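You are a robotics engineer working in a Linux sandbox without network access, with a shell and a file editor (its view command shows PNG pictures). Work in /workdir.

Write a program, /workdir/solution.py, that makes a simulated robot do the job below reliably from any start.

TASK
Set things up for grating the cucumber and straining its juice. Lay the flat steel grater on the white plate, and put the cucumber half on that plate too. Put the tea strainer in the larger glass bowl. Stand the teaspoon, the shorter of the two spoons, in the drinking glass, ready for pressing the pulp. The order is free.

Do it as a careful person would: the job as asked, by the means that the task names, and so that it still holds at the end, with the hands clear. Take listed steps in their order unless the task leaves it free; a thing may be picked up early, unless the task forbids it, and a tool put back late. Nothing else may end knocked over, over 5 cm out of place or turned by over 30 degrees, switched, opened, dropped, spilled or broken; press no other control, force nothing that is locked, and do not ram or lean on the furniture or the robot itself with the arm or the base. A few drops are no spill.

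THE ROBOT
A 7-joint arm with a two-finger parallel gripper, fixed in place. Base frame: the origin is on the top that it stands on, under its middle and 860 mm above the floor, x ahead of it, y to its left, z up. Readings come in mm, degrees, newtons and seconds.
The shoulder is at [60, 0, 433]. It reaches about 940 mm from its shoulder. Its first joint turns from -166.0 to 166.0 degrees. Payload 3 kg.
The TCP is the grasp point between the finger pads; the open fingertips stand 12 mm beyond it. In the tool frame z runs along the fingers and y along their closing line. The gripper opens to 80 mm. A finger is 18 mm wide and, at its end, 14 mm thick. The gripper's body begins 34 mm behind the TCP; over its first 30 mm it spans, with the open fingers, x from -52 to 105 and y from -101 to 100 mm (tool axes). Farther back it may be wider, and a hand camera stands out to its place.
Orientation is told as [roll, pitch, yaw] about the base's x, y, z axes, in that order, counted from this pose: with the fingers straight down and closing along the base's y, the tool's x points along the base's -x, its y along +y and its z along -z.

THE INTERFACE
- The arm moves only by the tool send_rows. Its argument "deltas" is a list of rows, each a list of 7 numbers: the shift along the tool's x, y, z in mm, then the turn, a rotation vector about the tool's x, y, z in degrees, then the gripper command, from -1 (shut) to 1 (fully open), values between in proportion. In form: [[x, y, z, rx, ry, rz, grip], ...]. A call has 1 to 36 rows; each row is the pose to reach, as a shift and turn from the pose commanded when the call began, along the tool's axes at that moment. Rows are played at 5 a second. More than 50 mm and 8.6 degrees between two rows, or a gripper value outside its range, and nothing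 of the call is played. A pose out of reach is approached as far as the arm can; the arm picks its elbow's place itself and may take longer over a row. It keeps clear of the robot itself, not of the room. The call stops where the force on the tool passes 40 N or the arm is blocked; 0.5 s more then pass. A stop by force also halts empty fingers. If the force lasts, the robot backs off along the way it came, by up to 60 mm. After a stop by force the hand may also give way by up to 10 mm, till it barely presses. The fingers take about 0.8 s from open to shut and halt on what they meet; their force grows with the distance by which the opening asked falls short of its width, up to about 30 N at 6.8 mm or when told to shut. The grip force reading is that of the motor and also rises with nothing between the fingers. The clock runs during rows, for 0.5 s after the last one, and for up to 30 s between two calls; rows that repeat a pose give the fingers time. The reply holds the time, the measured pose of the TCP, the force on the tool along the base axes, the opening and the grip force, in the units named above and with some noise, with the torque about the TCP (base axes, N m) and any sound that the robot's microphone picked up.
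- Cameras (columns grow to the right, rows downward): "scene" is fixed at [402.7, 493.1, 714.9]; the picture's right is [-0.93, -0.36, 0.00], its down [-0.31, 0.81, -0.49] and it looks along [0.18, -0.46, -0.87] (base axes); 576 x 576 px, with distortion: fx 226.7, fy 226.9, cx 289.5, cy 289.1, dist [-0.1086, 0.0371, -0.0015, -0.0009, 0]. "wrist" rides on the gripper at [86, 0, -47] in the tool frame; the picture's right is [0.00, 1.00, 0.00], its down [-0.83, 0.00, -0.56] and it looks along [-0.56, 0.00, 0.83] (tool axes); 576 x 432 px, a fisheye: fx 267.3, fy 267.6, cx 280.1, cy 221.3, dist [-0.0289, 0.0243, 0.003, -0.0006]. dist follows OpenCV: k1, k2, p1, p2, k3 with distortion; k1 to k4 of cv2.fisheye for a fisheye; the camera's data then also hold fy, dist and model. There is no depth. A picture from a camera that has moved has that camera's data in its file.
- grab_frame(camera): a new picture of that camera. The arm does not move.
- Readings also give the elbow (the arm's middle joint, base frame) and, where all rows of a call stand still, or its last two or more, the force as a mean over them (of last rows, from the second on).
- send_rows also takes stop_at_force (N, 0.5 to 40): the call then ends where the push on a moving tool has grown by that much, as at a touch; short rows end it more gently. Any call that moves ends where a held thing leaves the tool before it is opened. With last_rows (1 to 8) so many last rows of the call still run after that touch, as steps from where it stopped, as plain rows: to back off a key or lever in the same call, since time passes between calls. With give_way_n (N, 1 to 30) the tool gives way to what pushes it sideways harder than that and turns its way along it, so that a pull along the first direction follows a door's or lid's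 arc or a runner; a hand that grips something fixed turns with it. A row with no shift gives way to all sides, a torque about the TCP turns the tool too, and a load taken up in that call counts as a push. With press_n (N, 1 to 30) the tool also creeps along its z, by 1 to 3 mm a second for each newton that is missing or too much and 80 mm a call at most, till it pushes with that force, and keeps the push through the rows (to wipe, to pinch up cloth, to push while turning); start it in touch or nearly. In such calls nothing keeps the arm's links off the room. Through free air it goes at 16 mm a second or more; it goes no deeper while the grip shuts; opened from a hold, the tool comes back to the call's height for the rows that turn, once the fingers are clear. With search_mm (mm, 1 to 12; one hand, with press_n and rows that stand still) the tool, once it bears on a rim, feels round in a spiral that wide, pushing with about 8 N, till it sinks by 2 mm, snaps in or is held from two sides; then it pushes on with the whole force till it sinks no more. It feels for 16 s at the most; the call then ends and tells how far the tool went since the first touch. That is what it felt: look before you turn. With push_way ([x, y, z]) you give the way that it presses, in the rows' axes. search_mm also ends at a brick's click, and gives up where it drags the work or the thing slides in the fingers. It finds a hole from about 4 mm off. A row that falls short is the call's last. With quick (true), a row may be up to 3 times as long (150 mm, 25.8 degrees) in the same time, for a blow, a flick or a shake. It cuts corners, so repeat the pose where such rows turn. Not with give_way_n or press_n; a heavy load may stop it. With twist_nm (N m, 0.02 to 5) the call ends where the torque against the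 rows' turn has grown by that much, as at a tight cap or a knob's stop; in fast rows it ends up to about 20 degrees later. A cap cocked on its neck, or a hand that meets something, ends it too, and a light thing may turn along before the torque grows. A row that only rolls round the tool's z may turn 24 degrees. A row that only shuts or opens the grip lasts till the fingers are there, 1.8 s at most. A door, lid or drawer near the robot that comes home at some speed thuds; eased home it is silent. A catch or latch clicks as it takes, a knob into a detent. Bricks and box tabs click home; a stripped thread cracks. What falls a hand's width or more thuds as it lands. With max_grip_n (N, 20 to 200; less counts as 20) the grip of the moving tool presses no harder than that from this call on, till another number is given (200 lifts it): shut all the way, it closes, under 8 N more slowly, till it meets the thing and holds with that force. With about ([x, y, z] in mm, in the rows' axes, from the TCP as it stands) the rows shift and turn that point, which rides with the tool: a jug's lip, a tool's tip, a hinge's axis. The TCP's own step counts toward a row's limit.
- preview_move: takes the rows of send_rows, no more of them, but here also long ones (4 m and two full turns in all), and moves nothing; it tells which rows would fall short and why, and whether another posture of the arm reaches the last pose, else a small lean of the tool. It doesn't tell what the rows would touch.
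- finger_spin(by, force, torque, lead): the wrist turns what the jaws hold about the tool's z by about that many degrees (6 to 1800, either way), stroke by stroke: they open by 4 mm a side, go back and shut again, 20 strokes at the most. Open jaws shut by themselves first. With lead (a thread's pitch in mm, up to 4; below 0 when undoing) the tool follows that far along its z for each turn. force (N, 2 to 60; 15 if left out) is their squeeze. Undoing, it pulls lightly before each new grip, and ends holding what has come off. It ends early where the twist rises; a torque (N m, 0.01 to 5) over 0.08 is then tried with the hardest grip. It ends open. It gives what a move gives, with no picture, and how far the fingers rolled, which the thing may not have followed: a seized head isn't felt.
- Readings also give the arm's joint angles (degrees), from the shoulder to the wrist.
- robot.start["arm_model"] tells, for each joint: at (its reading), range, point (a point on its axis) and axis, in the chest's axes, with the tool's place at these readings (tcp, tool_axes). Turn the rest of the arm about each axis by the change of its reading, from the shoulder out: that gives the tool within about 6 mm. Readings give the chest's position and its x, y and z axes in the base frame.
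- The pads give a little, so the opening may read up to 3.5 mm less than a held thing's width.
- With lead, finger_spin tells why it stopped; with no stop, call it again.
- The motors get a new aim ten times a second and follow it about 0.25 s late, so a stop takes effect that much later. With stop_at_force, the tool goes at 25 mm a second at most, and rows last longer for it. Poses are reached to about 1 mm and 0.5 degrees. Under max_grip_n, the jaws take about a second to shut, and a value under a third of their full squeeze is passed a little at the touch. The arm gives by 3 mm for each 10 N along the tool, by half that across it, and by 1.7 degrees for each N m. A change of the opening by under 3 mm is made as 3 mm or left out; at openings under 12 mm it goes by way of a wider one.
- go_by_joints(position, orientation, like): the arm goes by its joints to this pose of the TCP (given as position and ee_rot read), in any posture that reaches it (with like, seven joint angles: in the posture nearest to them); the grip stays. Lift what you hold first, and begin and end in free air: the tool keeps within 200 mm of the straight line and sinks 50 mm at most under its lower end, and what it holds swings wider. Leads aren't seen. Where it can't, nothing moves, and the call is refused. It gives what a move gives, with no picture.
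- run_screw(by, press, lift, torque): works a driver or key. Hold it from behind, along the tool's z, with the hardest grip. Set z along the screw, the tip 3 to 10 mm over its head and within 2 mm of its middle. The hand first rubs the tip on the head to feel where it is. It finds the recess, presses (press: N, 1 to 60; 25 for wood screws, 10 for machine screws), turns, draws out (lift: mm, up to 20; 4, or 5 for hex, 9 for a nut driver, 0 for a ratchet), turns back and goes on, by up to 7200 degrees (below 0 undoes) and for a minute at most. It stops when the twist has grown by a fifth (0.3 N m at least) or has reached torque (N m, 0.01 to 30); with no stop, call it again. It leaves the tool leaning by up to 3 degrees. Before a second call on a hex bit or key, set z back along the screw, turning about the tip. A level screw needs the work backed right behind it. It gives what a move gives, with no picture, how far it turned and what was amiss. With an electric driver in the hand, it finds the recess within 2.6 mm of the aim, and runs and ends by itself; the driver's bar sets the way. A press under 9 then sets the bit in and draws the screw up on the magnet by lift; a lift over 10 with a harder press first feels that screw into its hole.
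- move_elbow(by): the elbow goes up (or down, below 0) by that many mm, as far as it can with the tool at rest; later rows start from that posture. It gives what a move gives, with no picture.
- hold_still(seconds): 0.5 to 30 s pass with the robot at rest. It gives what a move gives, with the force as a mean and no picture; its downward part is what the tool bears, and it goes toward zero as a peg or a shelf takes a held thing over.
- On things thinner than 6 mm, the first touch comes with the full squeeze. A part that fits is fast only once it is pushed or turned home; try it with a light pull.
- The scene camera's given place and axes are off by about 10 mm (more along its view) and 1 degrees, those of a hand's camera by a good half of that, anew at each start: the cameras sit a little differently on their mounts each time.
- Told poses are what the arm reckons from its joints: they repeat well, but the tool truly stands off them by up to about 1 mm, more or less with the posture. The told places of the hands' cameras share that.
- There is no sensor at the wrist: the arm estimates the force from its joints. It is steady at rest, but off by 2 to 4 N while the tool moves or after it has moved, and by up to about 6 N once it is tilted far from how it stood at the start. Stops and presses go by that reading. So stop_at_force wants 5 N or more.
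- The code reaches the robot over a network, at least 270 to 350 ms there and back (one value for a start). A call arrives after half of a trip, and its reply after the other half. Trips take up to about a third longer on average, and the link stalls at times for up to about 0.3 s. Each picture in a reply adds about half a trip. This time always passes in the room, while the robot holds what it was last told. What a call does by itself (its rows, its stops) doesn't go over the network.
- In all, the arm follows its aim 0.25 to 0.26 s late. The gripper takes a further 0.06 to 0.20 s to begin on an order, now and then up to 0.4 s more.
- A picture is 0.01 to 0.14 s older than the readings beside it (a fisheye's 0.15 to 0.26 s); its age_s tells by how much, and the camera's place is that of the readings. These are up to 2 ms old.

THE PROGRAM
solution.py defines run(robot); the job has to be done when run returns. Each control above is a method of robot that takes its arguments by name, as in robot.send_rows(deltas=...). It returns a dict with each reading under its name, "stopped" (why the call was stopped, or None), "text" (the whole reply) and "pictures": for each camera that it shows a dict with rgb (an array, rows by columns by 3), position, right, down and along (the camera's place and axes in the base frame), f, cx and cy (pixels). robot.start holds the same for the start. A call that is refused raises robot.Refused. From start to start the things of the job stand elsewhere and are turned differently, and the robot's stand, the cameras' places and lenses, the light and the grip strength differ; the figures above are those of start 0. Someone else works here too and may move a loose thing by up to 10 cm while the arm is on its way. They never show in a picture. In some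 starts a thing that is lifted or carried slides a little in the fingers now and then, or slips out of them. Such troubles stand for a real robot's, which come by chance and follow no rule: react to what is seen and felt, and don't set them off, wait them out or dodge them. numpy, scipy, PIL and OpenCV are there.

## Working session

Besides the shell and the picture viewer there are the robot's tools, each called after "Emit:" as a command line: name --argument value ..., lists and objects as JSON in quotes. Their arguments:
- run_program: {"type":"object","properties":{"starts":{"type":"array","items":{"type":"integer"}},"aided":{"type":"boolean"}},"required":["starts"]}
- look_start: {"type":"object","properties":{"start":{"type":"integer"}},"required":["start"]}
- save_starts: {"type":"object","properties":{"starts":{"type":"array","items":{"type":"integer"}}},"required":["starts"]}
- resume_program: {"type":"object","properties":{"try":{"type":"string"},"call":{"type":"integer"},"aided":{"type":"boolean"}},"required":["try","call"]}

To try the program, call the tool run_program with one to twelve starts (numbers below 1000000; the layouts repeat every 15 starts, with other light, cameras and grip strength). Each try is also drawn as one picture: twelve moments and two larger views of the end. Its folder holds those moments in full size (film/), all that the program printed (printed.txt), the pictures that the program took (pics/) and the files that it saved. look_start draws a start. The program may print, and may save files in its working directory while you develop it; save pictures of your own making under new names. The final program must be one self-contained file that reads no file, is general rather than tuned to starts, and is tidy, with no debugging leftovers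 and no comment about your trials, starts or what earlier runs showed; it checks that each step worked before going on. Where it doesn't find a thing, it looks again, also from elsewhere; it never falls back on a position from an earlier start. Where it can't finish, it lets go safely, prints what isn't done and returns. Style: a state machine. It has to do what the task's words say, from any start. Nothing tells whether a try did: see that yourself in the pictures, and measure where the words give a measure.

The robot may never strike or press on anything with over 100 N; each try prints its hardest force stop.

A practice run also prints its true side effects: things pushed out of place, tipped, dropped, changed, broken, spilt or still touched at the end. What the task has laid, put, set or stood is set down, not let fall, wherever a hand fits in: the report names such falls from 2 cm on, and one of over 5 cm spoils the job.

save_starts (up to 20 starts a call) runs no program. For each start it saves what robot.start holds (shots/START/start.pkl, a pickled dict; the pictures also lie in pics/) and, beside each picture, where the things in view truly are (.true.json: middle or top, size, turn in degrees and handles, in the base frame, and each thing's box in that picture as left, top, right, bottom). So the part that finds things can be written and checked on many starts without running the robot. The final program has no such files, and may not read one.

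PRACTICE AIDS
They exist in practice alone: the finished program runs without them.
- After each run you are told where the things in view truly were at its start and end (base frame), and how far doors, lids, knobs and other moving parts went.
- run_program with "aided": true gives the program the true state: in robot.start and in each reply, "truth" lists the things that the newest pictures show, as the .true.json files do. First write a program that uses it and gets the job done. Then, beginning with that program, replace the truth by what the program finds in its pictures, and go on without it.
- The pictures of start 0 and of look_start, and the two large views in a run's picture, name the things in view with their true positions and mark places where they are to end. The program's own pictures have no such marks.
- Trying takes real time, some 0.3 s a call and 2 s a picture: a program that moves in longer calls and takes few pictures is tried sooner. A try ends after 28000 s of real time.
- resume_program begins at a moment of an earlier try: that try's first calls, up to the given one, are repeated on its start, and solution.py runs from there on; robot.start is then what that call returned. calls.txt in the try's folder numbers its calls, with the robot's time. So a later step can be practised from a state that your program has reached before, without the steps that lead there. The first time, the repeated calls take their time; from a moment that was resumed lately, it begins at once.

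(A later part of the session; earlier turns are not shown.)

View /tmp/s.png

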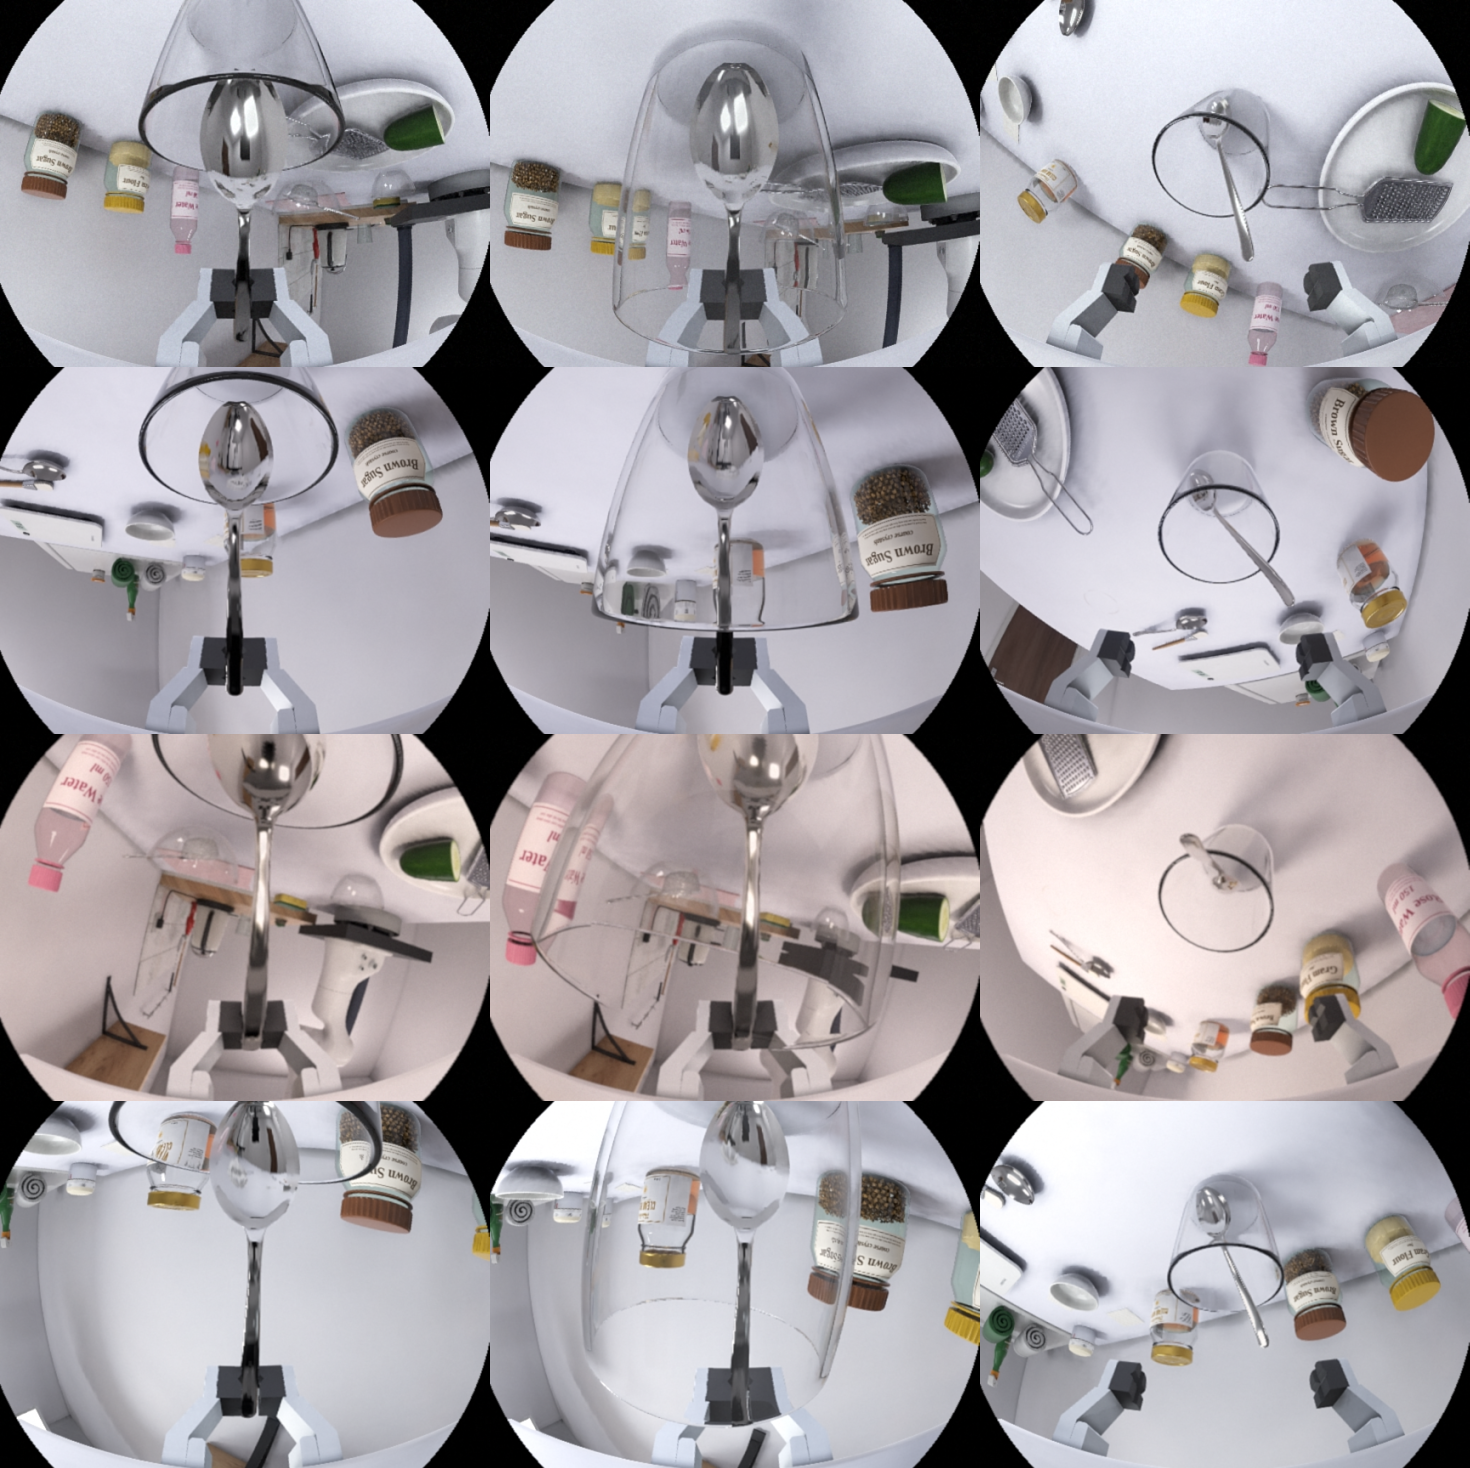

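```bash
cd /workdir/dev && wc -l s*.py dev_tail.py && cat build.sh && cat s1_arm.py s2_space.py
```

```text
   204 s1_arm.py
   243 s2_space.py
   162 s3_sight.py
   174 s4_things.py
   217 s5_models.py
   104 s6_plan.py
   429 s7_run.py
    12 shape.py
    27 shape2.py
  1534 sol.py
    62 dev_tail.py
  3168 total
#!/bin/sh
cd /workdir/dev; cat s1_arm.py s2_space.py s3_sight.py s4_*.py s5_*.py s6_*.py s7_*.py > sol.py
cat sol.py dev_tail.py > ../solution.py
echo "def note(*a): pass" >> sol.py
python -m py_compile ../solution.py
import itertools
from dataclasses import dataclass, field, replace
from enum import Enum, auto
from functools import lru_cache

import cv2
import numpy as np
from scipy.optimize import least_squares
from scipy.sparse.csgraph import dijkstra
from scipy.spatial.transform import Rotation

# Lengths are in mm, angles in degrees, places in the base frame. The table top is z = 0.

UP = np.array([0.0, 0.0, 1.0])


# ---------------------------------------------------------------- geometry

def turn(axis, angle):
    """Rotation matrices about the x, y or z axis (0, 1, 2) for an array of angles."""
    angle = np.radians(angle)
    i, j = (axis + 1) % 3, (axis + 2) % 3
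    m = np.zeros(np.shape(angle) + (3, 3))
    m[..., axis, axis] = 1
    m[..., i, i] = m[..., j, j] = np.cos(angle)
    m[..., j, i] = np.sin(angle)
    m[..., i, j] = -np.sin(angle)
    return m


def frame(place=(0, 0, 0), yaw=0.0, pitch=0.0, roll=0.0):
    """4 x 4 poses; the arguments broadcast. A positive pitch lowers the x axis."""
    axes = turn(2, yaw) @ turn(1, pitch) @ turn(0, roll)
    place = np.asarray(place, float)
    pose = np.zeros(np.broadcast_shapes(axes.shape[:-2], place.shape[:-1]) + (4, 4))
    pose[..., :3, :3], pose[..., :3, 3], pose[..., 3, 3] = axes, place, 1
    return pose


def apply(pose, points):
    return np.asarray(points) @ np.swapaxes(pose[..., :3, :3], -1, -2) + pose[..., None, :3, 3]


def shifted(pose, by):
    pose = pose.copy()
    pose[..., :3, 3] += by
    return pose


def heading(vector):
    return np.degrees(np.arctan2(vector[..., 1], vector[..., 0]))


def unit(angle):
    return turn(2, angle)[..., 0]


def wrap(angle):
    return (angle + 180) % 360 - 180


def length(vector):
    return np.linalg.norm(vector, axis=-1)


def pose_gap(a, b):
    """Distance and angle between two poses."""
    return length(a[:3, 3] - b[:3, 3]), np.degrees(Rotation.from_matrix(a[:3, :3].T @ b[:3, :3]).magnitude())


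def between(a, b, step, angle_step=6.0):
    """Poses along the straight way from a to b, the last of them b."""
    distance, angle = pose_gap(a, b)
    count = max(1, int(np.ceil(max(distance / step, angle / angle_step))))
    share = np.arange(1, count + 1)[:, None] / count
    poses = frame(a[:3, 3] + share * (b[:3, 3] - a[:3, 3]))
    spin = Rotation.from_matrix(a[:3, :3].T @ b[:3, :3]).as_rotvec()
    poses[:, :3, :3] = a[:3, :3] @ Rotation.from_rotvec(share * spin).as_matrix()
    return poses


def combinations(*values):
    """One array for each argument; together they run through all combinations."""
    return np.array(list(itertools.product(*values)), float).T


# ---------------------------------------------------------------- the arm

SHOULDER = np.array([60.0, 0.0, 433.0])
UPPER_ARM, FOREARM, ELBOW_OFFSET, WRIST_OFFSET, TOOL_LENGTH = 316.0, 384.0, 82.5, 88.0, 207.0
LINK_STEPS = np.array([[0, 0, 0], [0, 0, 0], [ELBOW_OFFSET, 0, UPPER_ARM], [-ELBOW_OFFSET, 0, FOREARM],
                       [0, 0, 0], [-WRIST_OFFSET, 0, 0], [0, 0, TOOL_LENGTH]])
JOINT_AXES = (2, 1, 2, 1, 2, 1, 2)
JOINT_LOW = np.array([-160, -95, -160, 34, -160, -27, -203])
JOINT_HIGH = np.array([160, 95, 160, 168, 160, 150, 113])
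DOWN = frame(pitch=180)
FULL_OPENING = 80.0
FINGERTIP = np.array([9.0, 14.0, 12.0])     # half its width, its thickness, its length beyond the TCP

# Balls (x, y, z, radius) that cover the links, each in the frame of its own joint.
LINK_BALLS = {
    2: [(0, 0, 170, 65), (20, 20, 250, 68), (82, 50, 316, 62)],
    3: [(0, -50, 0, 62), (-60, -10, 70, 66), (-82, 0, 130, 62)],
    4: [(0, 0, -200, 58), (0, 45, -150, 56), (0, 75, -90, 52), (0, 80, -35, 52), (0, 78, 0, 56)],
    5: [(0, 0, 0, 58), (-45, 0, 0, 56), (-88, 0, 20, 50), (-88, 0, -35, 52)],
}
HAND_BALLS = np.array(
    [(x, y, -46, 12) for x in (-9, 9) for y in np.linspace(-90, 90, 11)]
    + [(0, y, -72, 29) for y in np.linspace(-75, 75, 5)]
    + [(0, 0, -125, 47), (0, -68, -128, 38), (0, 75, -105, 22),
       (94, 0, -59, 21), (68, 0, -76, 11), (48, 0, -87, 12), (-40, 0, -64, 19), (-40, 0, -82, 19)])


def finger_balls(opening):
    return np.array([(x, side * (opening / 2 + y), z, radius) for side in (-1, 1)
                     for x, y, z, radius in [(-3, 7, 5, 7), (3, 7, 5, 7), (0, 8, -6, 9), (0, 14, -17, 10),
                                             (0, 17, -27, 11)]])


def fingertip_corners(opening):
    x, y = combinations((-FINGERTIP[0], FINGERTIP[0]), (-opening / 2 - FINGERTIP[1], opening / 2 + FINGERTIP[1]))
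    return np.column_stack([x, y, np.full(4, FINGERTIP[2])])


def link_frames(joints):
    """The frames of the seven joints and of the TCP, for joint angles of shape (..., 7)."""
    joints = np.asarray(joints, float)
    frames = np.zeros(joints.shape[:-1] + (8, 4, 4))
    frames[..., 3, 3] = 1
    axes, place = np.eye(3), SHOULDER
    for i in range(7):
        axes = axes @ turn(JOINT_AXES[i], joints[..., i])
        frames[..., i, :3, :3], frames[..., i, :3, 3] = axes, place
        place = place + axes @ LINK_STEPS[i]
    frames[..., 7, :3, :3], frames[..., 7, :3, 3] = axes, place
    return frames


def tool_pose(joints):
    return link_frames(joints)[..., 7, :, :]


def postures(poses):
    """All postures that reach each of the poses, by steps of the last joint: (pose index, joints)."""
    last = np.arange(JOINT_LOW[6], JOINT_HIGH[6], 3.0)
    axes = poses[:, None, :3, :3] @ turn(2, -last)
    reach = poses[:, None, :3, 3] - TOOL_LENGTH * axes[..., 2] + WRIST_OFFSET * axes[..., 0] - SHOULDER
    upper, fore = np.hypot(UPPER_ARM, ELBOW_OFFSET), np.hypot(FOREARM, ELBOW_OFFSET)
    bend = ((reach ** 2).sum(-1) - upper ** 2 - fore ** 2) / (2 * upper * fore)
    q4 = np.arccos(np.clip(bend, -1, 1)) + np.arctan(ELBOW_OFFSET / UPPER_ARM) + np.arctan(ELBOW_OFFSET / FOREARM)
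    across = ELBOW_OFFSET * (np.cos(q4) - 1) - UPPER_ARM * np.sin(q4)
    along = ELBOW_OFFSET * np.sin(q4) + UPPER_ARM * np.cos(q4) + FOREARM
    local = np.einsum("nkij,nki->nkj", axes, reach)
    sine = -local[..., 1] / across
    index, k = np.nonzero((abs(bend) < 1) & (abs(sine) < 1))
    q5 = np.arcsin(sine[index, k])
    q5, index, k = np.r_[q5, np.pi - q5], np.r_[index, index], np.r_[k, k]
    q6 = np.arctan2(across[index, k] * np.cos(q5), along[index, k]) - np.arctan2(*local[index, k].T[[0, 2]])
    q4, q5, q6 = np.degrees(q4[index, k]), wrap(np.degrees(q5)), wrap(np.degrees(q6))
    m = axes[index, k] @ turn(1, -q6) @ turn(2, -q5) @ turn(1, -q4)
    sign = np.where(m[:, 2, 0] <= 0, 1, -1)
    q1 = heading(sign[:, None] * m[:, :2, 2])
    q2 = sign * np.degrees(np.arccos(np.clip(m[:, 2, 2], -1, 1)))
    q3 = np.degrees(np.arctan2(sign * m[:, 2, 1], -sign * m[:, 2, 0]))
    joints = np.column_stack([q1, q2, q3, q4, q5, q6, last[k]])
    inside = within_limits(joints)
    return index[inside], joints[inside]


def within_limits(joints, slack=0.0):
    return ((joints > JOINT_LOW - slack) & (joints < JOINT_HIGH + slack)).all(-1)


def awkwardness(joints):
    """Grows as the elbow swings aside, the wrist rolls over or a joint nears its limit."""
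    room = np.minimum(joints - JOINT_LOW, JOINT_HIGH - joints)
    swing = joints[..., 2] * np.sin(np.radians(np.maximum(abs(joints[..., 1]), 15)))
    return (swing / 25) ** 2 + (joints[..., 4] / 90) ** 2 + (np.maximum(0, 1 - room / 15) ** 2).sum(-1)


def follow(joints, poses):
    """The postures that the arm takes along rows (least joint motion), or None if it falls short."""
    joints, way = np.array(joints, float), []
    for pose in poses:
        for _ in range(4):
            frames = link_frames(joints)
            axes, tool = frames[np.arange(7), :3, JOINT_AXES], frames[7]
            jacobian = np.vstack([np.cross(axes, tool[:3, 3] - frames[:7, :3, 3]).T / 1000, axes.T])
            error = np.r_[(pose[:3, 3] - tool[:3, 3]) / 1000, cv2.Rodrigues(pose[:3, :3] @ tool[:3, :3].T)[0][:, 0]]
            if length(error) < 2e-4:
                break
            step = jacobian.T @ np.linalg.solve(jacobian @ jacobian.T + 1e-6 * np.eye(6), error)
            joints = joints + np.degrees(step)
        if length(error) > 3e-3 or not within_limits(joints, slack=3.0):
            return None
        way.append(joints)
    return np.array(way)


def arm_balls(frames):
    """Middles and radii of the balls round the links, for link frames."""
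    balls = [np.array(b, float) for b in LINK_BALLS.values()]
    middles = [apply(frames[..., i, :, :], b[:, :3]) for i, b in zip(LINK_BALLS, balls)]
    return np.concatenate(middles, -2), np.concatenate(balls)[:, 3]


# ---------------------------------------------------------------- free space

TABLE_HALF = np.array([750.0, 400.0])       # in the table's frame, y points to the wall
FLAT_THINGS = 20.0                          # always kept clear for things that are not looked for
LOW_THINGS, TALL_THINGS = 50.0, 95.0        # kept clear in free moves with a load, and without one
NO_LOAD = np.zeros((0, 4))


@dataclass
class Block:
    """An upright box, rounded by a radius; with no size but the radius it is a cylinder."""
    pose: np.ndarray
    half: tuple
    heights: tuple
    margin: float
    radius: float = 0.0

    def distance(self, points):
        local = abs((points[..., :2] - self.pose[:2, 3]) @ self.pose[:2, :2])
        x, y = local[..., 0] - self.half[0], local[..., 1] - self.half[1]
        side = np.hypot(np.maximum(x, 0), np.maximum(y, 0)) + np.minimum(np.maximum(x, y), 0) - self.radius
        over = np.maximum(points[..., 2] - self.heights[1], self.heights[0] - points[..., 2])
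        outside = np.hypot(np.maximum(side, 0), np.maximum(over, 0))
        return outside + np.minimum(np.maximum(side, over), 0) - self.margin


@dataclass
class Vessel:
    """A hollow round thing, given by the line of its inner wall as (radius, height) points."""
    middle: np.ndarray
    profile: tuple
    margin: float

    def distance(self, points):
        spot = length(points[..., :2] - self.middle[:2]) + 1j * points[..., 2]
        corners = [complex(*corner) for corner in self.profile]
        gaps = [abs(spot - a - np.clip(((spot - a) / (b - a)).real, 0, 1) * (b - a))
                for a, b in zip(corners, corners[1:])]
        return np.min(gaps, axis=0) - self.margin


def block(pose, xs, ys, heights, margin):
    return Block(pose @ frame([np.mean(xs), np.mean(ys), 0]), (np.ptp(xs) / 2, np.ptp(ys) / 2), heights, margin)


def post(place, radius, top, margin):
    return Block(frame([place[0], place[1], 0]), (0, 0), (-50, top), margin, radius)


FOOT_RADIUS = 138.0
STAND = [block(frame(), (-190, 147), (-130, 216), (68, 103), 7), post((0, 0), FOOT_RADIUS, 70, 7),
         post((-155, 170), 32, 1300, 20)]
COLUMN = [post(SHOULDER, 85, 490, 15), block(frame(), (-95, 110), (-95, 95), (100, 220), 15)]


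def furniture(table):
    """The wall with its shelf and brackets, and what stands beyond the table's two ends."""
    return [block(table, (-2000, 2000), (412, 900), (-900, 2000), 15),
            block(table, (-700, 400), (224, 450), (545, 800), 22),
            *[block(table, (x - 30, x + 65), ys, (low, 560), 22)
              for x in (-540, 220) for ys, low in (((370, 450), 355), ((320, 450), 440), ((250, 450), 500))],
            block(table, (-1500, -770), (-230, 450), (-900, 330), 15),
            block(table, (770, 1500), (-230, 450), (-900, 280), 15)]


def clearance(obstacles, middles, radii):
    """The least free distance of balls of shape (..., n, 3) from the obstacles."""
    least = np.full(middles.shape[:-2], np.inf)
    for obstacle in obstacles if len(radii) else ():
        least = np.minimum(least, (obstacle.distance(middles) - radii).min(-1))
    return least


@dataclass
class Space:
    """The obstacles of a move, the opening of the fingers, and balls round what they hold (tool frame).

    Zones are regions in which things may stand. In short moves at the work, fingers and load may enter them,
    and the load may touch the vessels. Berths are regions that only free moves go round.
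    """
    obstacles: list
    zones: list = field(default_factory=list)
    berths: list = field(default_factory=list)
    vessels: list = field(default_factory=list)
    opening: float = FULL_OPENING
    load: np.ndarray = field(default_factory=NO_LOAD.copy)

    def hand_room(self, poses):
        """Free distance round the hand. Fingers and load may come down to the table, the rest may not."""
        balls = np.vstack([HAND_BALLS, finger_balls(self.opening), self.load])
        middles = apply(poses, balls[:, :3])
        body, hand = middles[..., :len(HAND_BALLS), :], slice(len(balls) - len(self.load))
        return np.minimum.reduce([clearance(self.obstacles + STAND + COLUMN, middles, balls[:, 3]),
                                  clearance(self.vessels, middles[..., hand, :], balls[hand, 3]),
                                  clearance(self.zones, body, HAND_BALLS[:, 3]),
                                  (body[..., 2] - HAND_BALLS[:, 3]).min(-1) - FLAT_THINGS])

    def arm_room(self, joints):
        middles, radii = arm_balls(link_frames(joints))
        outer = slice(-len(LINK_BALLS[4]) - len(LINK_BALLS[5]), None)
        return np.minimum.reduce([clearance(self.obstacles + self.zones + self.vessels + STAND, middles, radii),
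                                  clearance(COLUMN, middles[..., outer, :], radii[outer]),
                                  (middles[..., 2] - radii).min(-1) - FLAT_THINGS])

    def travel_room(self, joints):
        """Free distances for free moves, in columns: from obstacles, zones, berths and the things on the table."""
        balls = np.vstack([HAND_BALLS, finger_balls(self.opening), self.load])
        middles, radii = apply(tool_pose(joints), balls[:, :3]), balls[:, 3]
        return np.stack([np.minimum(clearance(self.obstacles + STAND + COLUMN, middles, radii), self.arm_room(joints)),
                         clearance(self.zones, middles, radii), clearance(self.berths, middles, radii),
                         (middles[..., 2] - radii).min(-1) - (LOW_THINGS if len(self.load) else TALL_THINGS)], -1)

    def way_from(self, joints, poses):
        """The posture at the end of a free way along the poses, or None."""
        way = follow(joints, poses)
        if way is None or min(self.hand_room(poses).min(), self.arm_room(way).min()) < 0:
            return None
        return way[-1]

    def best_postures(self, poses, near, tries=10):
        """For each pose its cheapest free posture and the cost of that, which is infinite if there is none."""
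        best, costs = np.zeros((len(poses), 7)), np.full(len(poses), np.inf)
        index, joints = postures(poses)
        cost = awkwardness(joints) + 0.3 * length(joints - near) / 90
        order = np.lexsort((cost, index))
        rank = np.arange(len(order)) - np.searchsorted(index[order], index[order])
        order = order[(rank % 2 == 0) & (rank < 2 * tries)]
        index, joints = index[order], joints[order]
        room = self.arm_room(joints)
        cost = np.where(room > 0, cost[order] + np.maximum(0, 1 - room / 30) ** 2, np.inf)
        order = np.argsort(-cost)
        best[index[order]], costs[index[order]] = joints[order], cost[order]
        return best, costs

    def route(self, start, goal, margin=15.0):
        """Postures that lead from start to goal by straight, free legs in joint space, or None."""
        ends = np.array([start, goal])
        end_room, end_places = np.minimum(self.travel_room(ends), margin) - 2, tool_pose(ends)[:, :3, 3]

        def free(joints):
            away = length(tool_pose(joints)[:, None, :3, 3] - end_places)[..., None]
            return (self.travel_room(joints) > np.minimum(margin, (end_room + 0.1 * away).min(1))).all(-1)

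        rng = np.random.default_rng(0)
        for count, spread in ((0, 0), (150, 12), (400, 30)):
            vias = start + rng.random((count, 1)) * (goal - start) + rng.normal(0, spread, (count, 7))
            vias = vias[within_limits(vias)]
            nodes = np.vstack([ends, vias[free(vias)] if count else vias])
            places = tool_pose(nodes)[:, :3, 3]
            costs = length(nodes[:, None] - nodes) + 0.2 * length(places[:, None] - places) + 20
            proven = set()
            for _ in range(1 + count):
                before = dijkstra(costs, indices=0, return_predecessors=True)[1]
                if before[1] < 0:
                    break
                path = [1]
                while path[0] != 0:
                    path.insert(0, before[path[0]])
                for a, b in zip(path, path[1:]):
                    if (a, b) not in proven:
                        steps = int(abs(nodes[a] - nodes[b]).max() / 1.5) + 2
                        if not free(np.linspace(nodes[a], nodes[b], steps)).all():
                            costs[a, b] = costs[b, a] = 0
                            break
                        proven.add((a, b))
                else:
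                    return nodes[path[1:]]
        return None


# ---------------------------------------------------------------- driving the arm

class Trouble(Exception):
    """A step did not come off."""


class Arm:
    """Moves the robot and keeps its newest reading and the pose that it was last told."""

    def __init__(self, robot):
        self.robot = robot
        self.grip = 1.0
        self.take(robot.start)

    def take(self, reading, told=None):
        """Notes a reply; tells whether the tool got to the pose that it was told."""
        self.reading = reading
        roll, pitch, yaw = reading["ee_rot"]
        self.pose = frame(reading["position"], yaw, pitch, roll) @ DOWN
        self.joints = np.array(reading["joint angles"], float)
        self.width = reading["width"]
        distance, angle = pose_gap(self.pose, self.pose if told is None else told)
        arrived = not reading["stopped"] and distance < 4.0 and angle < 2.0
        self.told = told if arrived and told is not None else self.pose
        return arrived

    def play(self, poses, **options):
        """Plays the poses as rows; tells whether all of them were reached."""
        for first in range(0, len(poses), 36):
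            part = np.array(poses[first:first + 36])
            steps = np.linalg.inv(self.told) @ part
            rows = np.column_stack([steps[:, :3, 3], Rotation.from_matrix(steps[:, :3, :3]).as_rotvec(degrees=True),
                                    np.full(len(part), self.grip)])
            if not self.take(self.robot.send_rows(deltas=rows.tolist(), **options), part[-1]):
                return False
        return True

    def glide(self, goal, step=20.0, **options):
        return self.play(between(self.told, goal, step), **options)

    def set_opening(self, opening, **options):
        self.grip = 2 * opening / FULL_OPENING - 1
        return self.play([self.told] * 3, **options)

    def swing(self, goal, space, splits=2):
        """Goes straight in joint space, in pieces short enough for the tool to keep near each chord.

        A piece that is refused is halved, and in the end played as rows.
        """
        way = np.linspace(self.joints, goal, 21)
        poses = tool_pose(way)
        places = poses[:, :3, 3]
        bulge = length(places - np.linspace(places[0], places[-1], 21)).max()
        if bulge > 120 or places[:, 2].min() < min(places[0, 2], places[-1, 2]) - 30:
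            return self.swing(way[10], space, splits) and self.swing(goal, space, splits)
        angles = Rotation.from_matrix((poses[-1] @ DOWN)[:3, :3]).as_euler("xyz", degrees=True)
        try:
            return self.take(self.robot.go_by_joints(position=places[-1].tolist(), orientation=angles.tolist(),
                                                     like=way[-1].tolist()), poses[-1])
        except self.robot.Refused:
            note("refused", splits, self.joints, way[-1], places[0], places[-1])
            if splits:
                return self.swing(way[10], space, splits - 1) and self.swing(goal, space, splits - 1)
        rows = np.concatenate([between(a, b, 25) for a, b in zip([self.told, *poses[4:-1:4]], poses[4::4])])
        return space.way_from(self.joints, rows) is not None and self.play(rows)

    def travel(self, goal, space):
        route = space.route(self.joints, goal)
        if route is None:
            note("noroute", self.joints, goal)
        return route is not None and all(self.swing(posture, space) for posture in route)
```

```bash
cd /workdir/dev && cat s3_sight.py s4_things.py
```

```text
# ---------------------------------------------------------------- pictures

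CAMERA = frame([86, 0, -47], yaw=90, roll=-34.25)       # the wrist camera in the tool frame, as told
PAD_CORNER = np.array([9.0, 49.3, 9.0])                 # outer tip corner of a dark pad, fingers open


def blur(image, sigma):
    if np.iscomplexobj(image):
        return blur(image.real, sigma) + 1j * blur(image.imag, sigma)
    return cv2.GaussianBlur(np.ascontiguousarray(image, np.float32), (0, 0), sigma)


def sample(image, spots):
    """The values of a real or complex image at pixel places given as column + 1j * row."""
    if np.iscomplexobj(image):
        return sample(image[..., None].view(np.float32), spots).view(np.complex64)[..., 0]
    places = np.ascontiguousarray(spots, np.complex64).reshape(-1, spots.shape[-1], 1).view(np.float32)
    return cv2.remap(image, places, None, cv2.INTER_LINEAR).reshape(spots.shape + image.shape[2:])


def level_grid(pose, half, step, height=0.0):
    """Points of a level rectangle round a pose, as rows along its x axis."""
    xs, ys = (np.arange(-(h // step), h // step + 1) * step for h in half)
    return apply(pose, np.stack(np.broadcast_arrays(xs, ys[:, None], height), -1)).astype(np.float32)


class View:
    """A picture of the wrist camera, with that camera's pose and the parts that the hand hides."""

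    def __init__(self, picture, tool, opening, mount):
        self.picture, self.tool, self.opening = picture, tool, opening
        self.told = frame(picture["position"])
        self.told[:3, :3] = Rotation.from_matrix(
            np.column_stack([picture["right"], picture["down"], picture["along"]])).as_matrix()
        self.rgb = np.asarray(picture["rgb"])
        self.set_mount(mount)

    def gray(self):
        return self.rgb.mean(-1, dtype=np.float32)

    def set_mount(self, mount):
        self.pose = self.told @ mount
        self.place = self.pose[:3, 3]
        self.open_part = np.zeros(self.rgb.shape[:2], np.uint8)
        self.open_part[4:390, 4:-4] = 1
        balls = np.vstack([finger_balls(self.opening), HAND_BALLS[HAND_BALLS[:, 0] == 9]])
        middles = apply(self.tool, balls[:, :3])
        sizes = 1.3 * self.picture["f"] * balls[:, 3] / length(middles - self.place) + 6
        for spot, size in zip(self.project(middles)[0], sizes):
            cv2.circle(self.open_part, (int(spot.real), int(spot.imag)), int(size), 0, -1)

    def hide(self, balls):
        """Leaves out the part of the picture that a held thing covers, given balls round it in the tool frame."""
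        corners = np.vstack([balls[:, :3] + np.outer(balls[:, 3] + 3, way) for way in np.r_[np.eye(3), -np.eye(3)]])
        spots = self.project(apply(self.tool, corners))[0]
        cv2.fillConvexPoly(self.open_part, cv2.convexHull(np.int32(np.column_stack([spots.real, spots.imag]))), 0)

    def project(self, points, pose=None):
        """Pixel places of the points, and for each 1 if it is in sight, else 0."""
        pose = (self.pose if pose is None else pose).astype(points.dtype)
        local = (points - pose[:3, 3]) @ pose[:3, :3]
        aside = np.hypot(local[..., 0], local[..., 1]) + 1e-6
        angle = np.arctan2(aside, local[..., 2])
        lens = self.picture
        bent = np.minimum(angle, 1.5)
        scale = bent * np.polyval(np.float32([*lens["dist"][3::-1], 1]), bent * bent) / aside
        spots = lens["cx"] + lens["f"] * scale * local[..., 0] + 1j * (lens["cy"] + lens["fy"] * scale * local[..., 1])
        return spots, sample(self.open_part, spots) * (angle < 1.02)

    def field(self, kind, distance):
        """A map of the picture, at a scale that suits things so far away.

        "green" and "pink" tell how much a pixel has that colour, "busy" how much sharp detail lies round it,
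        and "edges" the strength and doubled direction of the edge through it.
        """
        if kind in ("green", "pink"):
            return self.scaled_field(kind, 1.0)
        return self.scaled_field(kind, float(2 ** (np.clip(np.round(2 * np.log2(350 / distance)), 0, 4) / 2)))

    @lru_cache(maxsize=24)
    def scaled_field(self, kind, scale):
        gray = self.gray()
        lit = gray > 60
        if kind == "edges":
            down, right = np.gradient(blur(gray, 0.9 * np.sqrt(scale)))
            along = (1j * right - down) ** 2
            grain = 3 * np.median(abs(along[lit & (gray < 250)])) + 0.2
            here, around = blur(abs(along), scale), blur(abs(along), 4 * scale)
            return blur(along, scale) / (here + 1e-6) * np.maximum(here - 0.8 * around, 0) / (around + grain)
        if kind == "busy":
            detail = blur(abs(blur(gray, 0.9) - blur(gray, 2.0)), 1.2 * scale)
            return np.clip((detail - 1.5 * np.median(detail[lit])) / 3, 0, 1)
        red, green, blue = (blur(self.rgb, scale) / np.float32(np.median(self.rgb[lit], axis=0))).transpose(2, 0, 1)
        lead = (np.minimum(green - blue, 2.5 * (green - red) + 0.3 * (green - blue)) if kind == "green"
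                else np.minimum(red - green, 2.5 * (blue - green)) - 0.25 * green)
        return np.clip(5 * lead / (green + 0.05) - 0.3, 0, 1)

    def weight(self, points):
        """How much the view counts at these points: the nearer the more, and from afar the steeper the more."""
        distance = length(points - self.place)
        steepness = np.maximum((self.place[2] - points[..., 2]) / distance, 2 - distance / 150)
        return (300 / np.maximum(distance, 220)) ** 3 * np.clip(steepness, 0, 1)

    def share_in_sight(self, points, tool):
        """What share of the points the camera would see with the tool at another pose."""
        return self.project(points, tool @ np.linalg.inv(self.tool) @ self.pose)[1].mean()


def find_mount(views):
    """How the wrist camera truly sits on its mount, from where the open fingers' pads appear."""
    view, step = views[0], 0.25
    gray = np.log(np.mean([v.gray() for v in views], axis=0) + 10)
    corners = []
    for side in (-1, 1):
        ys, zs = np.arange(20, 85, step), np.arange(-25, 45, step)
        plane = apply(view.tool, np.stack(np.broadcast_arrays(PAD_CORNER[0], side * ys, zs[:, None]), -1))
        spots = view.project(plane, view.told)[0]
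        patch = blur(sample(gray, spots), 1.5)
        along, outward = np.gradient(patch)
        tip = cv2.blur(along, (26, 1), anchor=(25, 0))
        flank = cv2.blur(outward, (1, 40), anchor=(0, 39))
        dark = np.maximum(np.median(patch) - cv2.blur(patch, (26, 40), anchor=(25, 39)), 0)
        match = np.maximum(np.roll(tip, 4, axis=1), 0) * np.maximum(np.roll(flank, 4, axis=0), 0) * dark
        corners.append(spots.flat[match.argmax()])
    true = apply(view.tool, [PAD_CORNER * (1, -1, 1), PAD_CORNER])

    def misfit(x):
        miss = view.project(true, view.told @ frame(x[:3], x[3]))[0] - corners
        return np.r_[miss.real, miss.imag, x / (20, 20, 40, 2)]

    x = least_squares(misfit, np.zeros(4)).x
    return frame(x[:3], x[3]) if length(x[:3]) < 35 and abs(x[3]) < 3 else None


def find_table(views):
    """The table's frame and a score from 0 to 1: its top is a rectangle brighter than what lies round it."""
    step, half = 5.0, 1600
    grid = level_grid(frame(), (half, half), step)
    slope, total = 0, 0.004
    for view in views:
        spots, seen = view.project(grid)
        down, right = np.gradient(blur(np.log(sample(blur(view.gray(), 1.0), spots) + 10), 1.0))
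        weight = cv2.erode(seen, np.ones((9, 9), np.uint8)) * np.sqrt(view.weight(grid))
        slope, total = slope + weight * (right + 1j * down) / (np.hypot(right, down) + 0.015), total + weight
    slope = (slope / total).astype(np.complex64)
    wide, deep = (TABLE_HALF / step).astype(int)

    def best_at(yaw):
        turned = level_grid(frame(yaw=yaw) @ frame([0, TABLE_HALF[1] / 2, 0]), TABLE_HALF * (2, 1.5), step)
        local = sample(slope, (turned[..., 0] + half + 1j * (turned[..., 1] + half)) / step)
        local = local * np.complex64(np.exp(-1j * np.radians(yaw)))
        long, short = cv2.blur(local.imag.copy(), (2 * wide, 1)), cv2.blur(local.real.copy(), (1, 2 * deep))
        middles = np.s_[deep:-deep, wide:-wide]
        score = (1.5 * np.roll(long, deep, 0) - 0.5 * np.roll(long, -deep, 0)
                 + 0.5 * (np.roll(short, wide, 1) - np.roll(short, -wide, 1)))[middles]
        return float(score.max()), yaw, tuple(turned[middles].reshape(-1, 3)[score.argmax()])

    rough = max(map(best_at, np.arange(-180, 180, 1.5)))[1]
    score, yaw, place = max(map(best_at, rough + np.arange(-1, 1.1, 0.25)))
    return frame(place, yaw), score


# ---------------------------------------------------------------- fitting shapes to pictures

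ALL_FREEDOMS = ("x", "y", "z", "yaw", "pitch", "roll")


@dataclass
class Pattern:
    """Weighted points, with directions, at which a thing shows in one kind of map (see View.field)."""
    points: np.ndarray
    directions: np.ndarray
    weights: np.ndarray
    kind: str

    def __add__(self, other):
        return Pattern(np.vstack([self.points, other.points]), np.vstack([self.directions, other.directions]),
                       np.r_[self.weights, other.weights], self.kind)

    def moved(self, matrix):
        return Pattern(apply(matrix, self.points), self.directions @ matrix[:3, :3].T, self.weights, self.kind)

    def mirrored(self):
        return self + self.moved(np.diag([1.0, -1, 1, 1]))

    def shares(self):
        return (self.weights / self.weights[self.weights > 0].sum()).astype(np.float32)

    def reach(self):
        return length(self.points[:, :2]).max()

    def responses(self, points, directions, view):
        """What the view shows at rows of points with their directions, and for each point 1 if it is in sight."""
        spots, seen = view.project(points)
        response = sample(view.field(self.kind, length(points.mean((0, 1)) - view.place)), spots)
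        if self.kind == "edges":
            step = view.project(points + directions)[0] - spots + 1e-6
            response = np.minimum((response * step.conj() / step).real, 1.0)
        return response, seen

    def snapped(self, pose, view):
        """The points that the view shows clearly, each moved sideways onto the very edge that it shows there."""
        placed, offsets = self.moved(pose), np.linspace(-4, 4, 33)[:, None]
        sideways = np.cross(placed.directions, placed.points - view.place)
        points = placed.points + offsets[..., None] * sideways / length(sideways)[:, None]
        response, seen = self.responses(points, placed.directions, view)
        response = response * seen * (1 - (offsets / 6) ** 2)
        clear = np.nonzero(response.max(0) > 0.4)[0]
        return Pattern(points[response.argmax(0)[clear], clear], placed.directions[clear], self.weights[clear],
                       self.kind).moved(np.linalg.inv(pose))

    def scores(self, poses, views):
        """How well the pattern fits the views at each of the poses, from 0 to 1."""
        points = apply(poses, self.points).astype(np.float32)
        directions = (self.directions @ np.swapaxes(poses[:, :3, :3], 1, 2)).astype(np.float32)
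        found, total = 0, 0.05
        for view in views:
            response, seen = self.responses(points, directions, view)
            weight = seen * view.weight(points)
            found, total = found + weight * response, total + weight
        shown = (total > 0.06) @ np.maximum(self.shares(), 0)
        return (found / total) @ self.shares() / np.minimum(shown + 0.25, 1).clip(0.7)

    def refine(self, pose, views, freedoms=("x", "y", "yaw"), span=3.0, about=None):
        """The best fitting pose near the given one, and its score. The freedoms count in the frame about."""
        about = frame(pose[:3, 3], heading(pose[:2, 0])) if about is None else about
        steps = dict.fromkeys(ALL_FREEDOMS, np.zeros(3 ** len(freedoms)))
        steps.update(zip(freedoms, combinations(*[(0, -1, 1)] * len(freedoms))))
        shifts = np.column_stack([steps["x"], steps["y"], steps["z"]])
        turns = np.degrees([steps["yaw"], steps["pitch"], 3 * steps["roll"]]) / self.reach()
        while span > 0.3:
            poses = about @ frame(span * shifts, *(span * turns)) @ np.linalg.inv(about) @ pose
            score = self.scores(poses, views)
            pose, span = poses[score.argmax()], span * (0.75 if score.argmax() else 0.5)
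        return pose, float(score.max())


def line(corners, weight=1.0, spacing=5.0, kind="edges"):
    corners = np.array(corners, float)
    run = np.r_[0, np.cumsum(length(np.diff(corners, axis=0)))]
    stops = np.linspace(0, run[-1], max(2, round(run[-1] / spacing) + 1))
    ends = np.column_stack([np.interp(stops, run, c) for c in corners.T])
    steps = np.diff(ends, axis=0)
    return Pattern(ends[:-1] + steps / 2, steps / length(steps)[:, None], np.full(len(steps), weight), kind)


def oval(middle, half_length, half_width, weight=1.0, count=40, pitch=0.0, kind="edges"):
    angles, size = np.arange(count) * 360 / count, (half_length, half_width, 0)
    steps = unit(angles + 90) * size
    flat = Pattern(unit(angles) * size, steps / length(steps)[:, None], np.full(count, weight), kind)
    return flat.moved(frame(middle, pitch=pitch))


def ring(radius, height, weight=1.0, count=48, kind="edges"):
    return oval((0, 0, height), radius, radius, weight, count, kind=kind)


def best_views(views, place, count=5):
    return sorted(views, key=lambda view: -float(view.weight(place) * view.project(place[None])[1][0]))[:count]


class Chart:
    """What several views show over a patch of the table, merged on a grid, level by level."""
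    STEP, LEVEL, BORDER = 2.0, 8.0, 100

    def __init__(self, views, pose, half):
        self.views, self.yaw = views, heading(pose[:2, 0])
        self.grid = level_grid(pose, half, self.STEP)
        self.layers = {}

    def layer(self, kind, level):
        if (kind, level) not in self.layers:
            if len(self.layers) > 6:
                del self.layers[next(iter(self.layers))]
            height = (level + 0.5) * self.LEVEL
            grid = self.grid + np.float32([0, 0, height])
            found, total = np.zeros(grid.shape[:2], np.complex64), np.full(grid.shape[:2], 0.15, np.float32)
            for view in self.views:
                rows, columns = np.nonzero(view.project(grid[::16, ::16])[1] * view.weight(grid[::16, ::16]) > 0.04)
                if len(rows) < 2:
                    continue
                part = np.s_[max(16 * rows.min() - 16, 0):16 * rows.max() + 16,
                             max(16 * columns.min() - 16, 0):16 * columns.max() + 16]
                spots, seen = view.project(grid[part])
                response = sample(view.field(kind, 0.7 * max(view.place[2] - height, 50)), spots)
                if kind == "edges":
                    edges, (down, right), response = response, np.gradient(spots), 0
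                    for way in np.exp(1j * np.radians([0, 60, 120])).astype(np.complex64):
                        step = right * way.real + down * way.imag + 1e-6
                        response = response + np.minimum((edges * step.conj() / step).real, 1.0) * (way * way / 1.5)
                weight = seen * view.weight(grid[part])
                found[part] += weight * response
                total[part] += weight
            found /= total
            self.layers[kind, level] = [np.pad(part, self.BORDER) for part in (found.real, found.imag)]
        return self.layers[kind, level]

    def search(self, pattern, is_round, count):
        """The poses on the table at which the pattern fits best, clear of the robot's foot."""
        rows, columns = self.grid.shape[:2]
        best, best_yaw = np.zeros((rows, columns), np.float32), np.zeros((rows, columns), np.float32)
        for yaw in [0] if is_round else np.arange(0, 360, np.degrees(4 / pattern.reach())):
            turned, score = pattern.moved(frame(yaw=yaw)), np.zeros_like(best)
            doubled = unit(2 * heading(turned.directions) * (pattern.kind == "edges"))[:, :2]
            for point, factors in zip(turned.points, doubled * pattern.shares()[:, None]):
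                column, row = np.round(point[:2] / self.STEP).astype(int) + self.BORDER
                for layer, factor in zip(self.layer(pattern.kind, int(max(point[2], 0) // self.LEVEL)), factors):
                    cv2.scaleAdd(layer[row:row + rows, column:column + columns], float(factor), score, score)
            best_yaw[score > best] = yaw
            best = np.maximum(best, score)
        best[length(self.grid) < FOOT_RADIUS + (pattern.reach() if is_round else 10)] = 0
        poses = []
        for _ in range(count):
            row, column = np.unravel_index(best.argmax(), best.shape)
            poses.append(frame(self.grid[row, column], self.yaw + best_yaw[row, column]))
            cv2.circle(best, (int(column), int(row)), 5, 0, -1)
        return poses


def true_mount(mount, views, things):
    """Tilts the camera about the fingertips, which it has right already, till the views agree best on the things."""
    pivot = frame(apply(np.linalg.inv(CAMERA @ mount), [PAD_CORNER * (1, 0, 1)])[0])
    chosen = [(thing, best_views(views, thing.pose[:3, 3], 6)) for thing in things]

    def agreement(candidate):
        for view in views:
            view.pose = view.told @ candidate
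        return sum(thing.outline.refine(thing.pose, near, span=2.0)[1] for thing, near in chosen)

    for step in (0.4, 0.3, 0.15):
        tilts = frame((0, 0, 0), 0, *(step * combinations((0, -1, 1), (0, -1, 1))))
        mount = max(mount @ pivot @ tilts @ np.linalg.inv(pivot), key=agreement)
    agreement(mount)
    return mount
```

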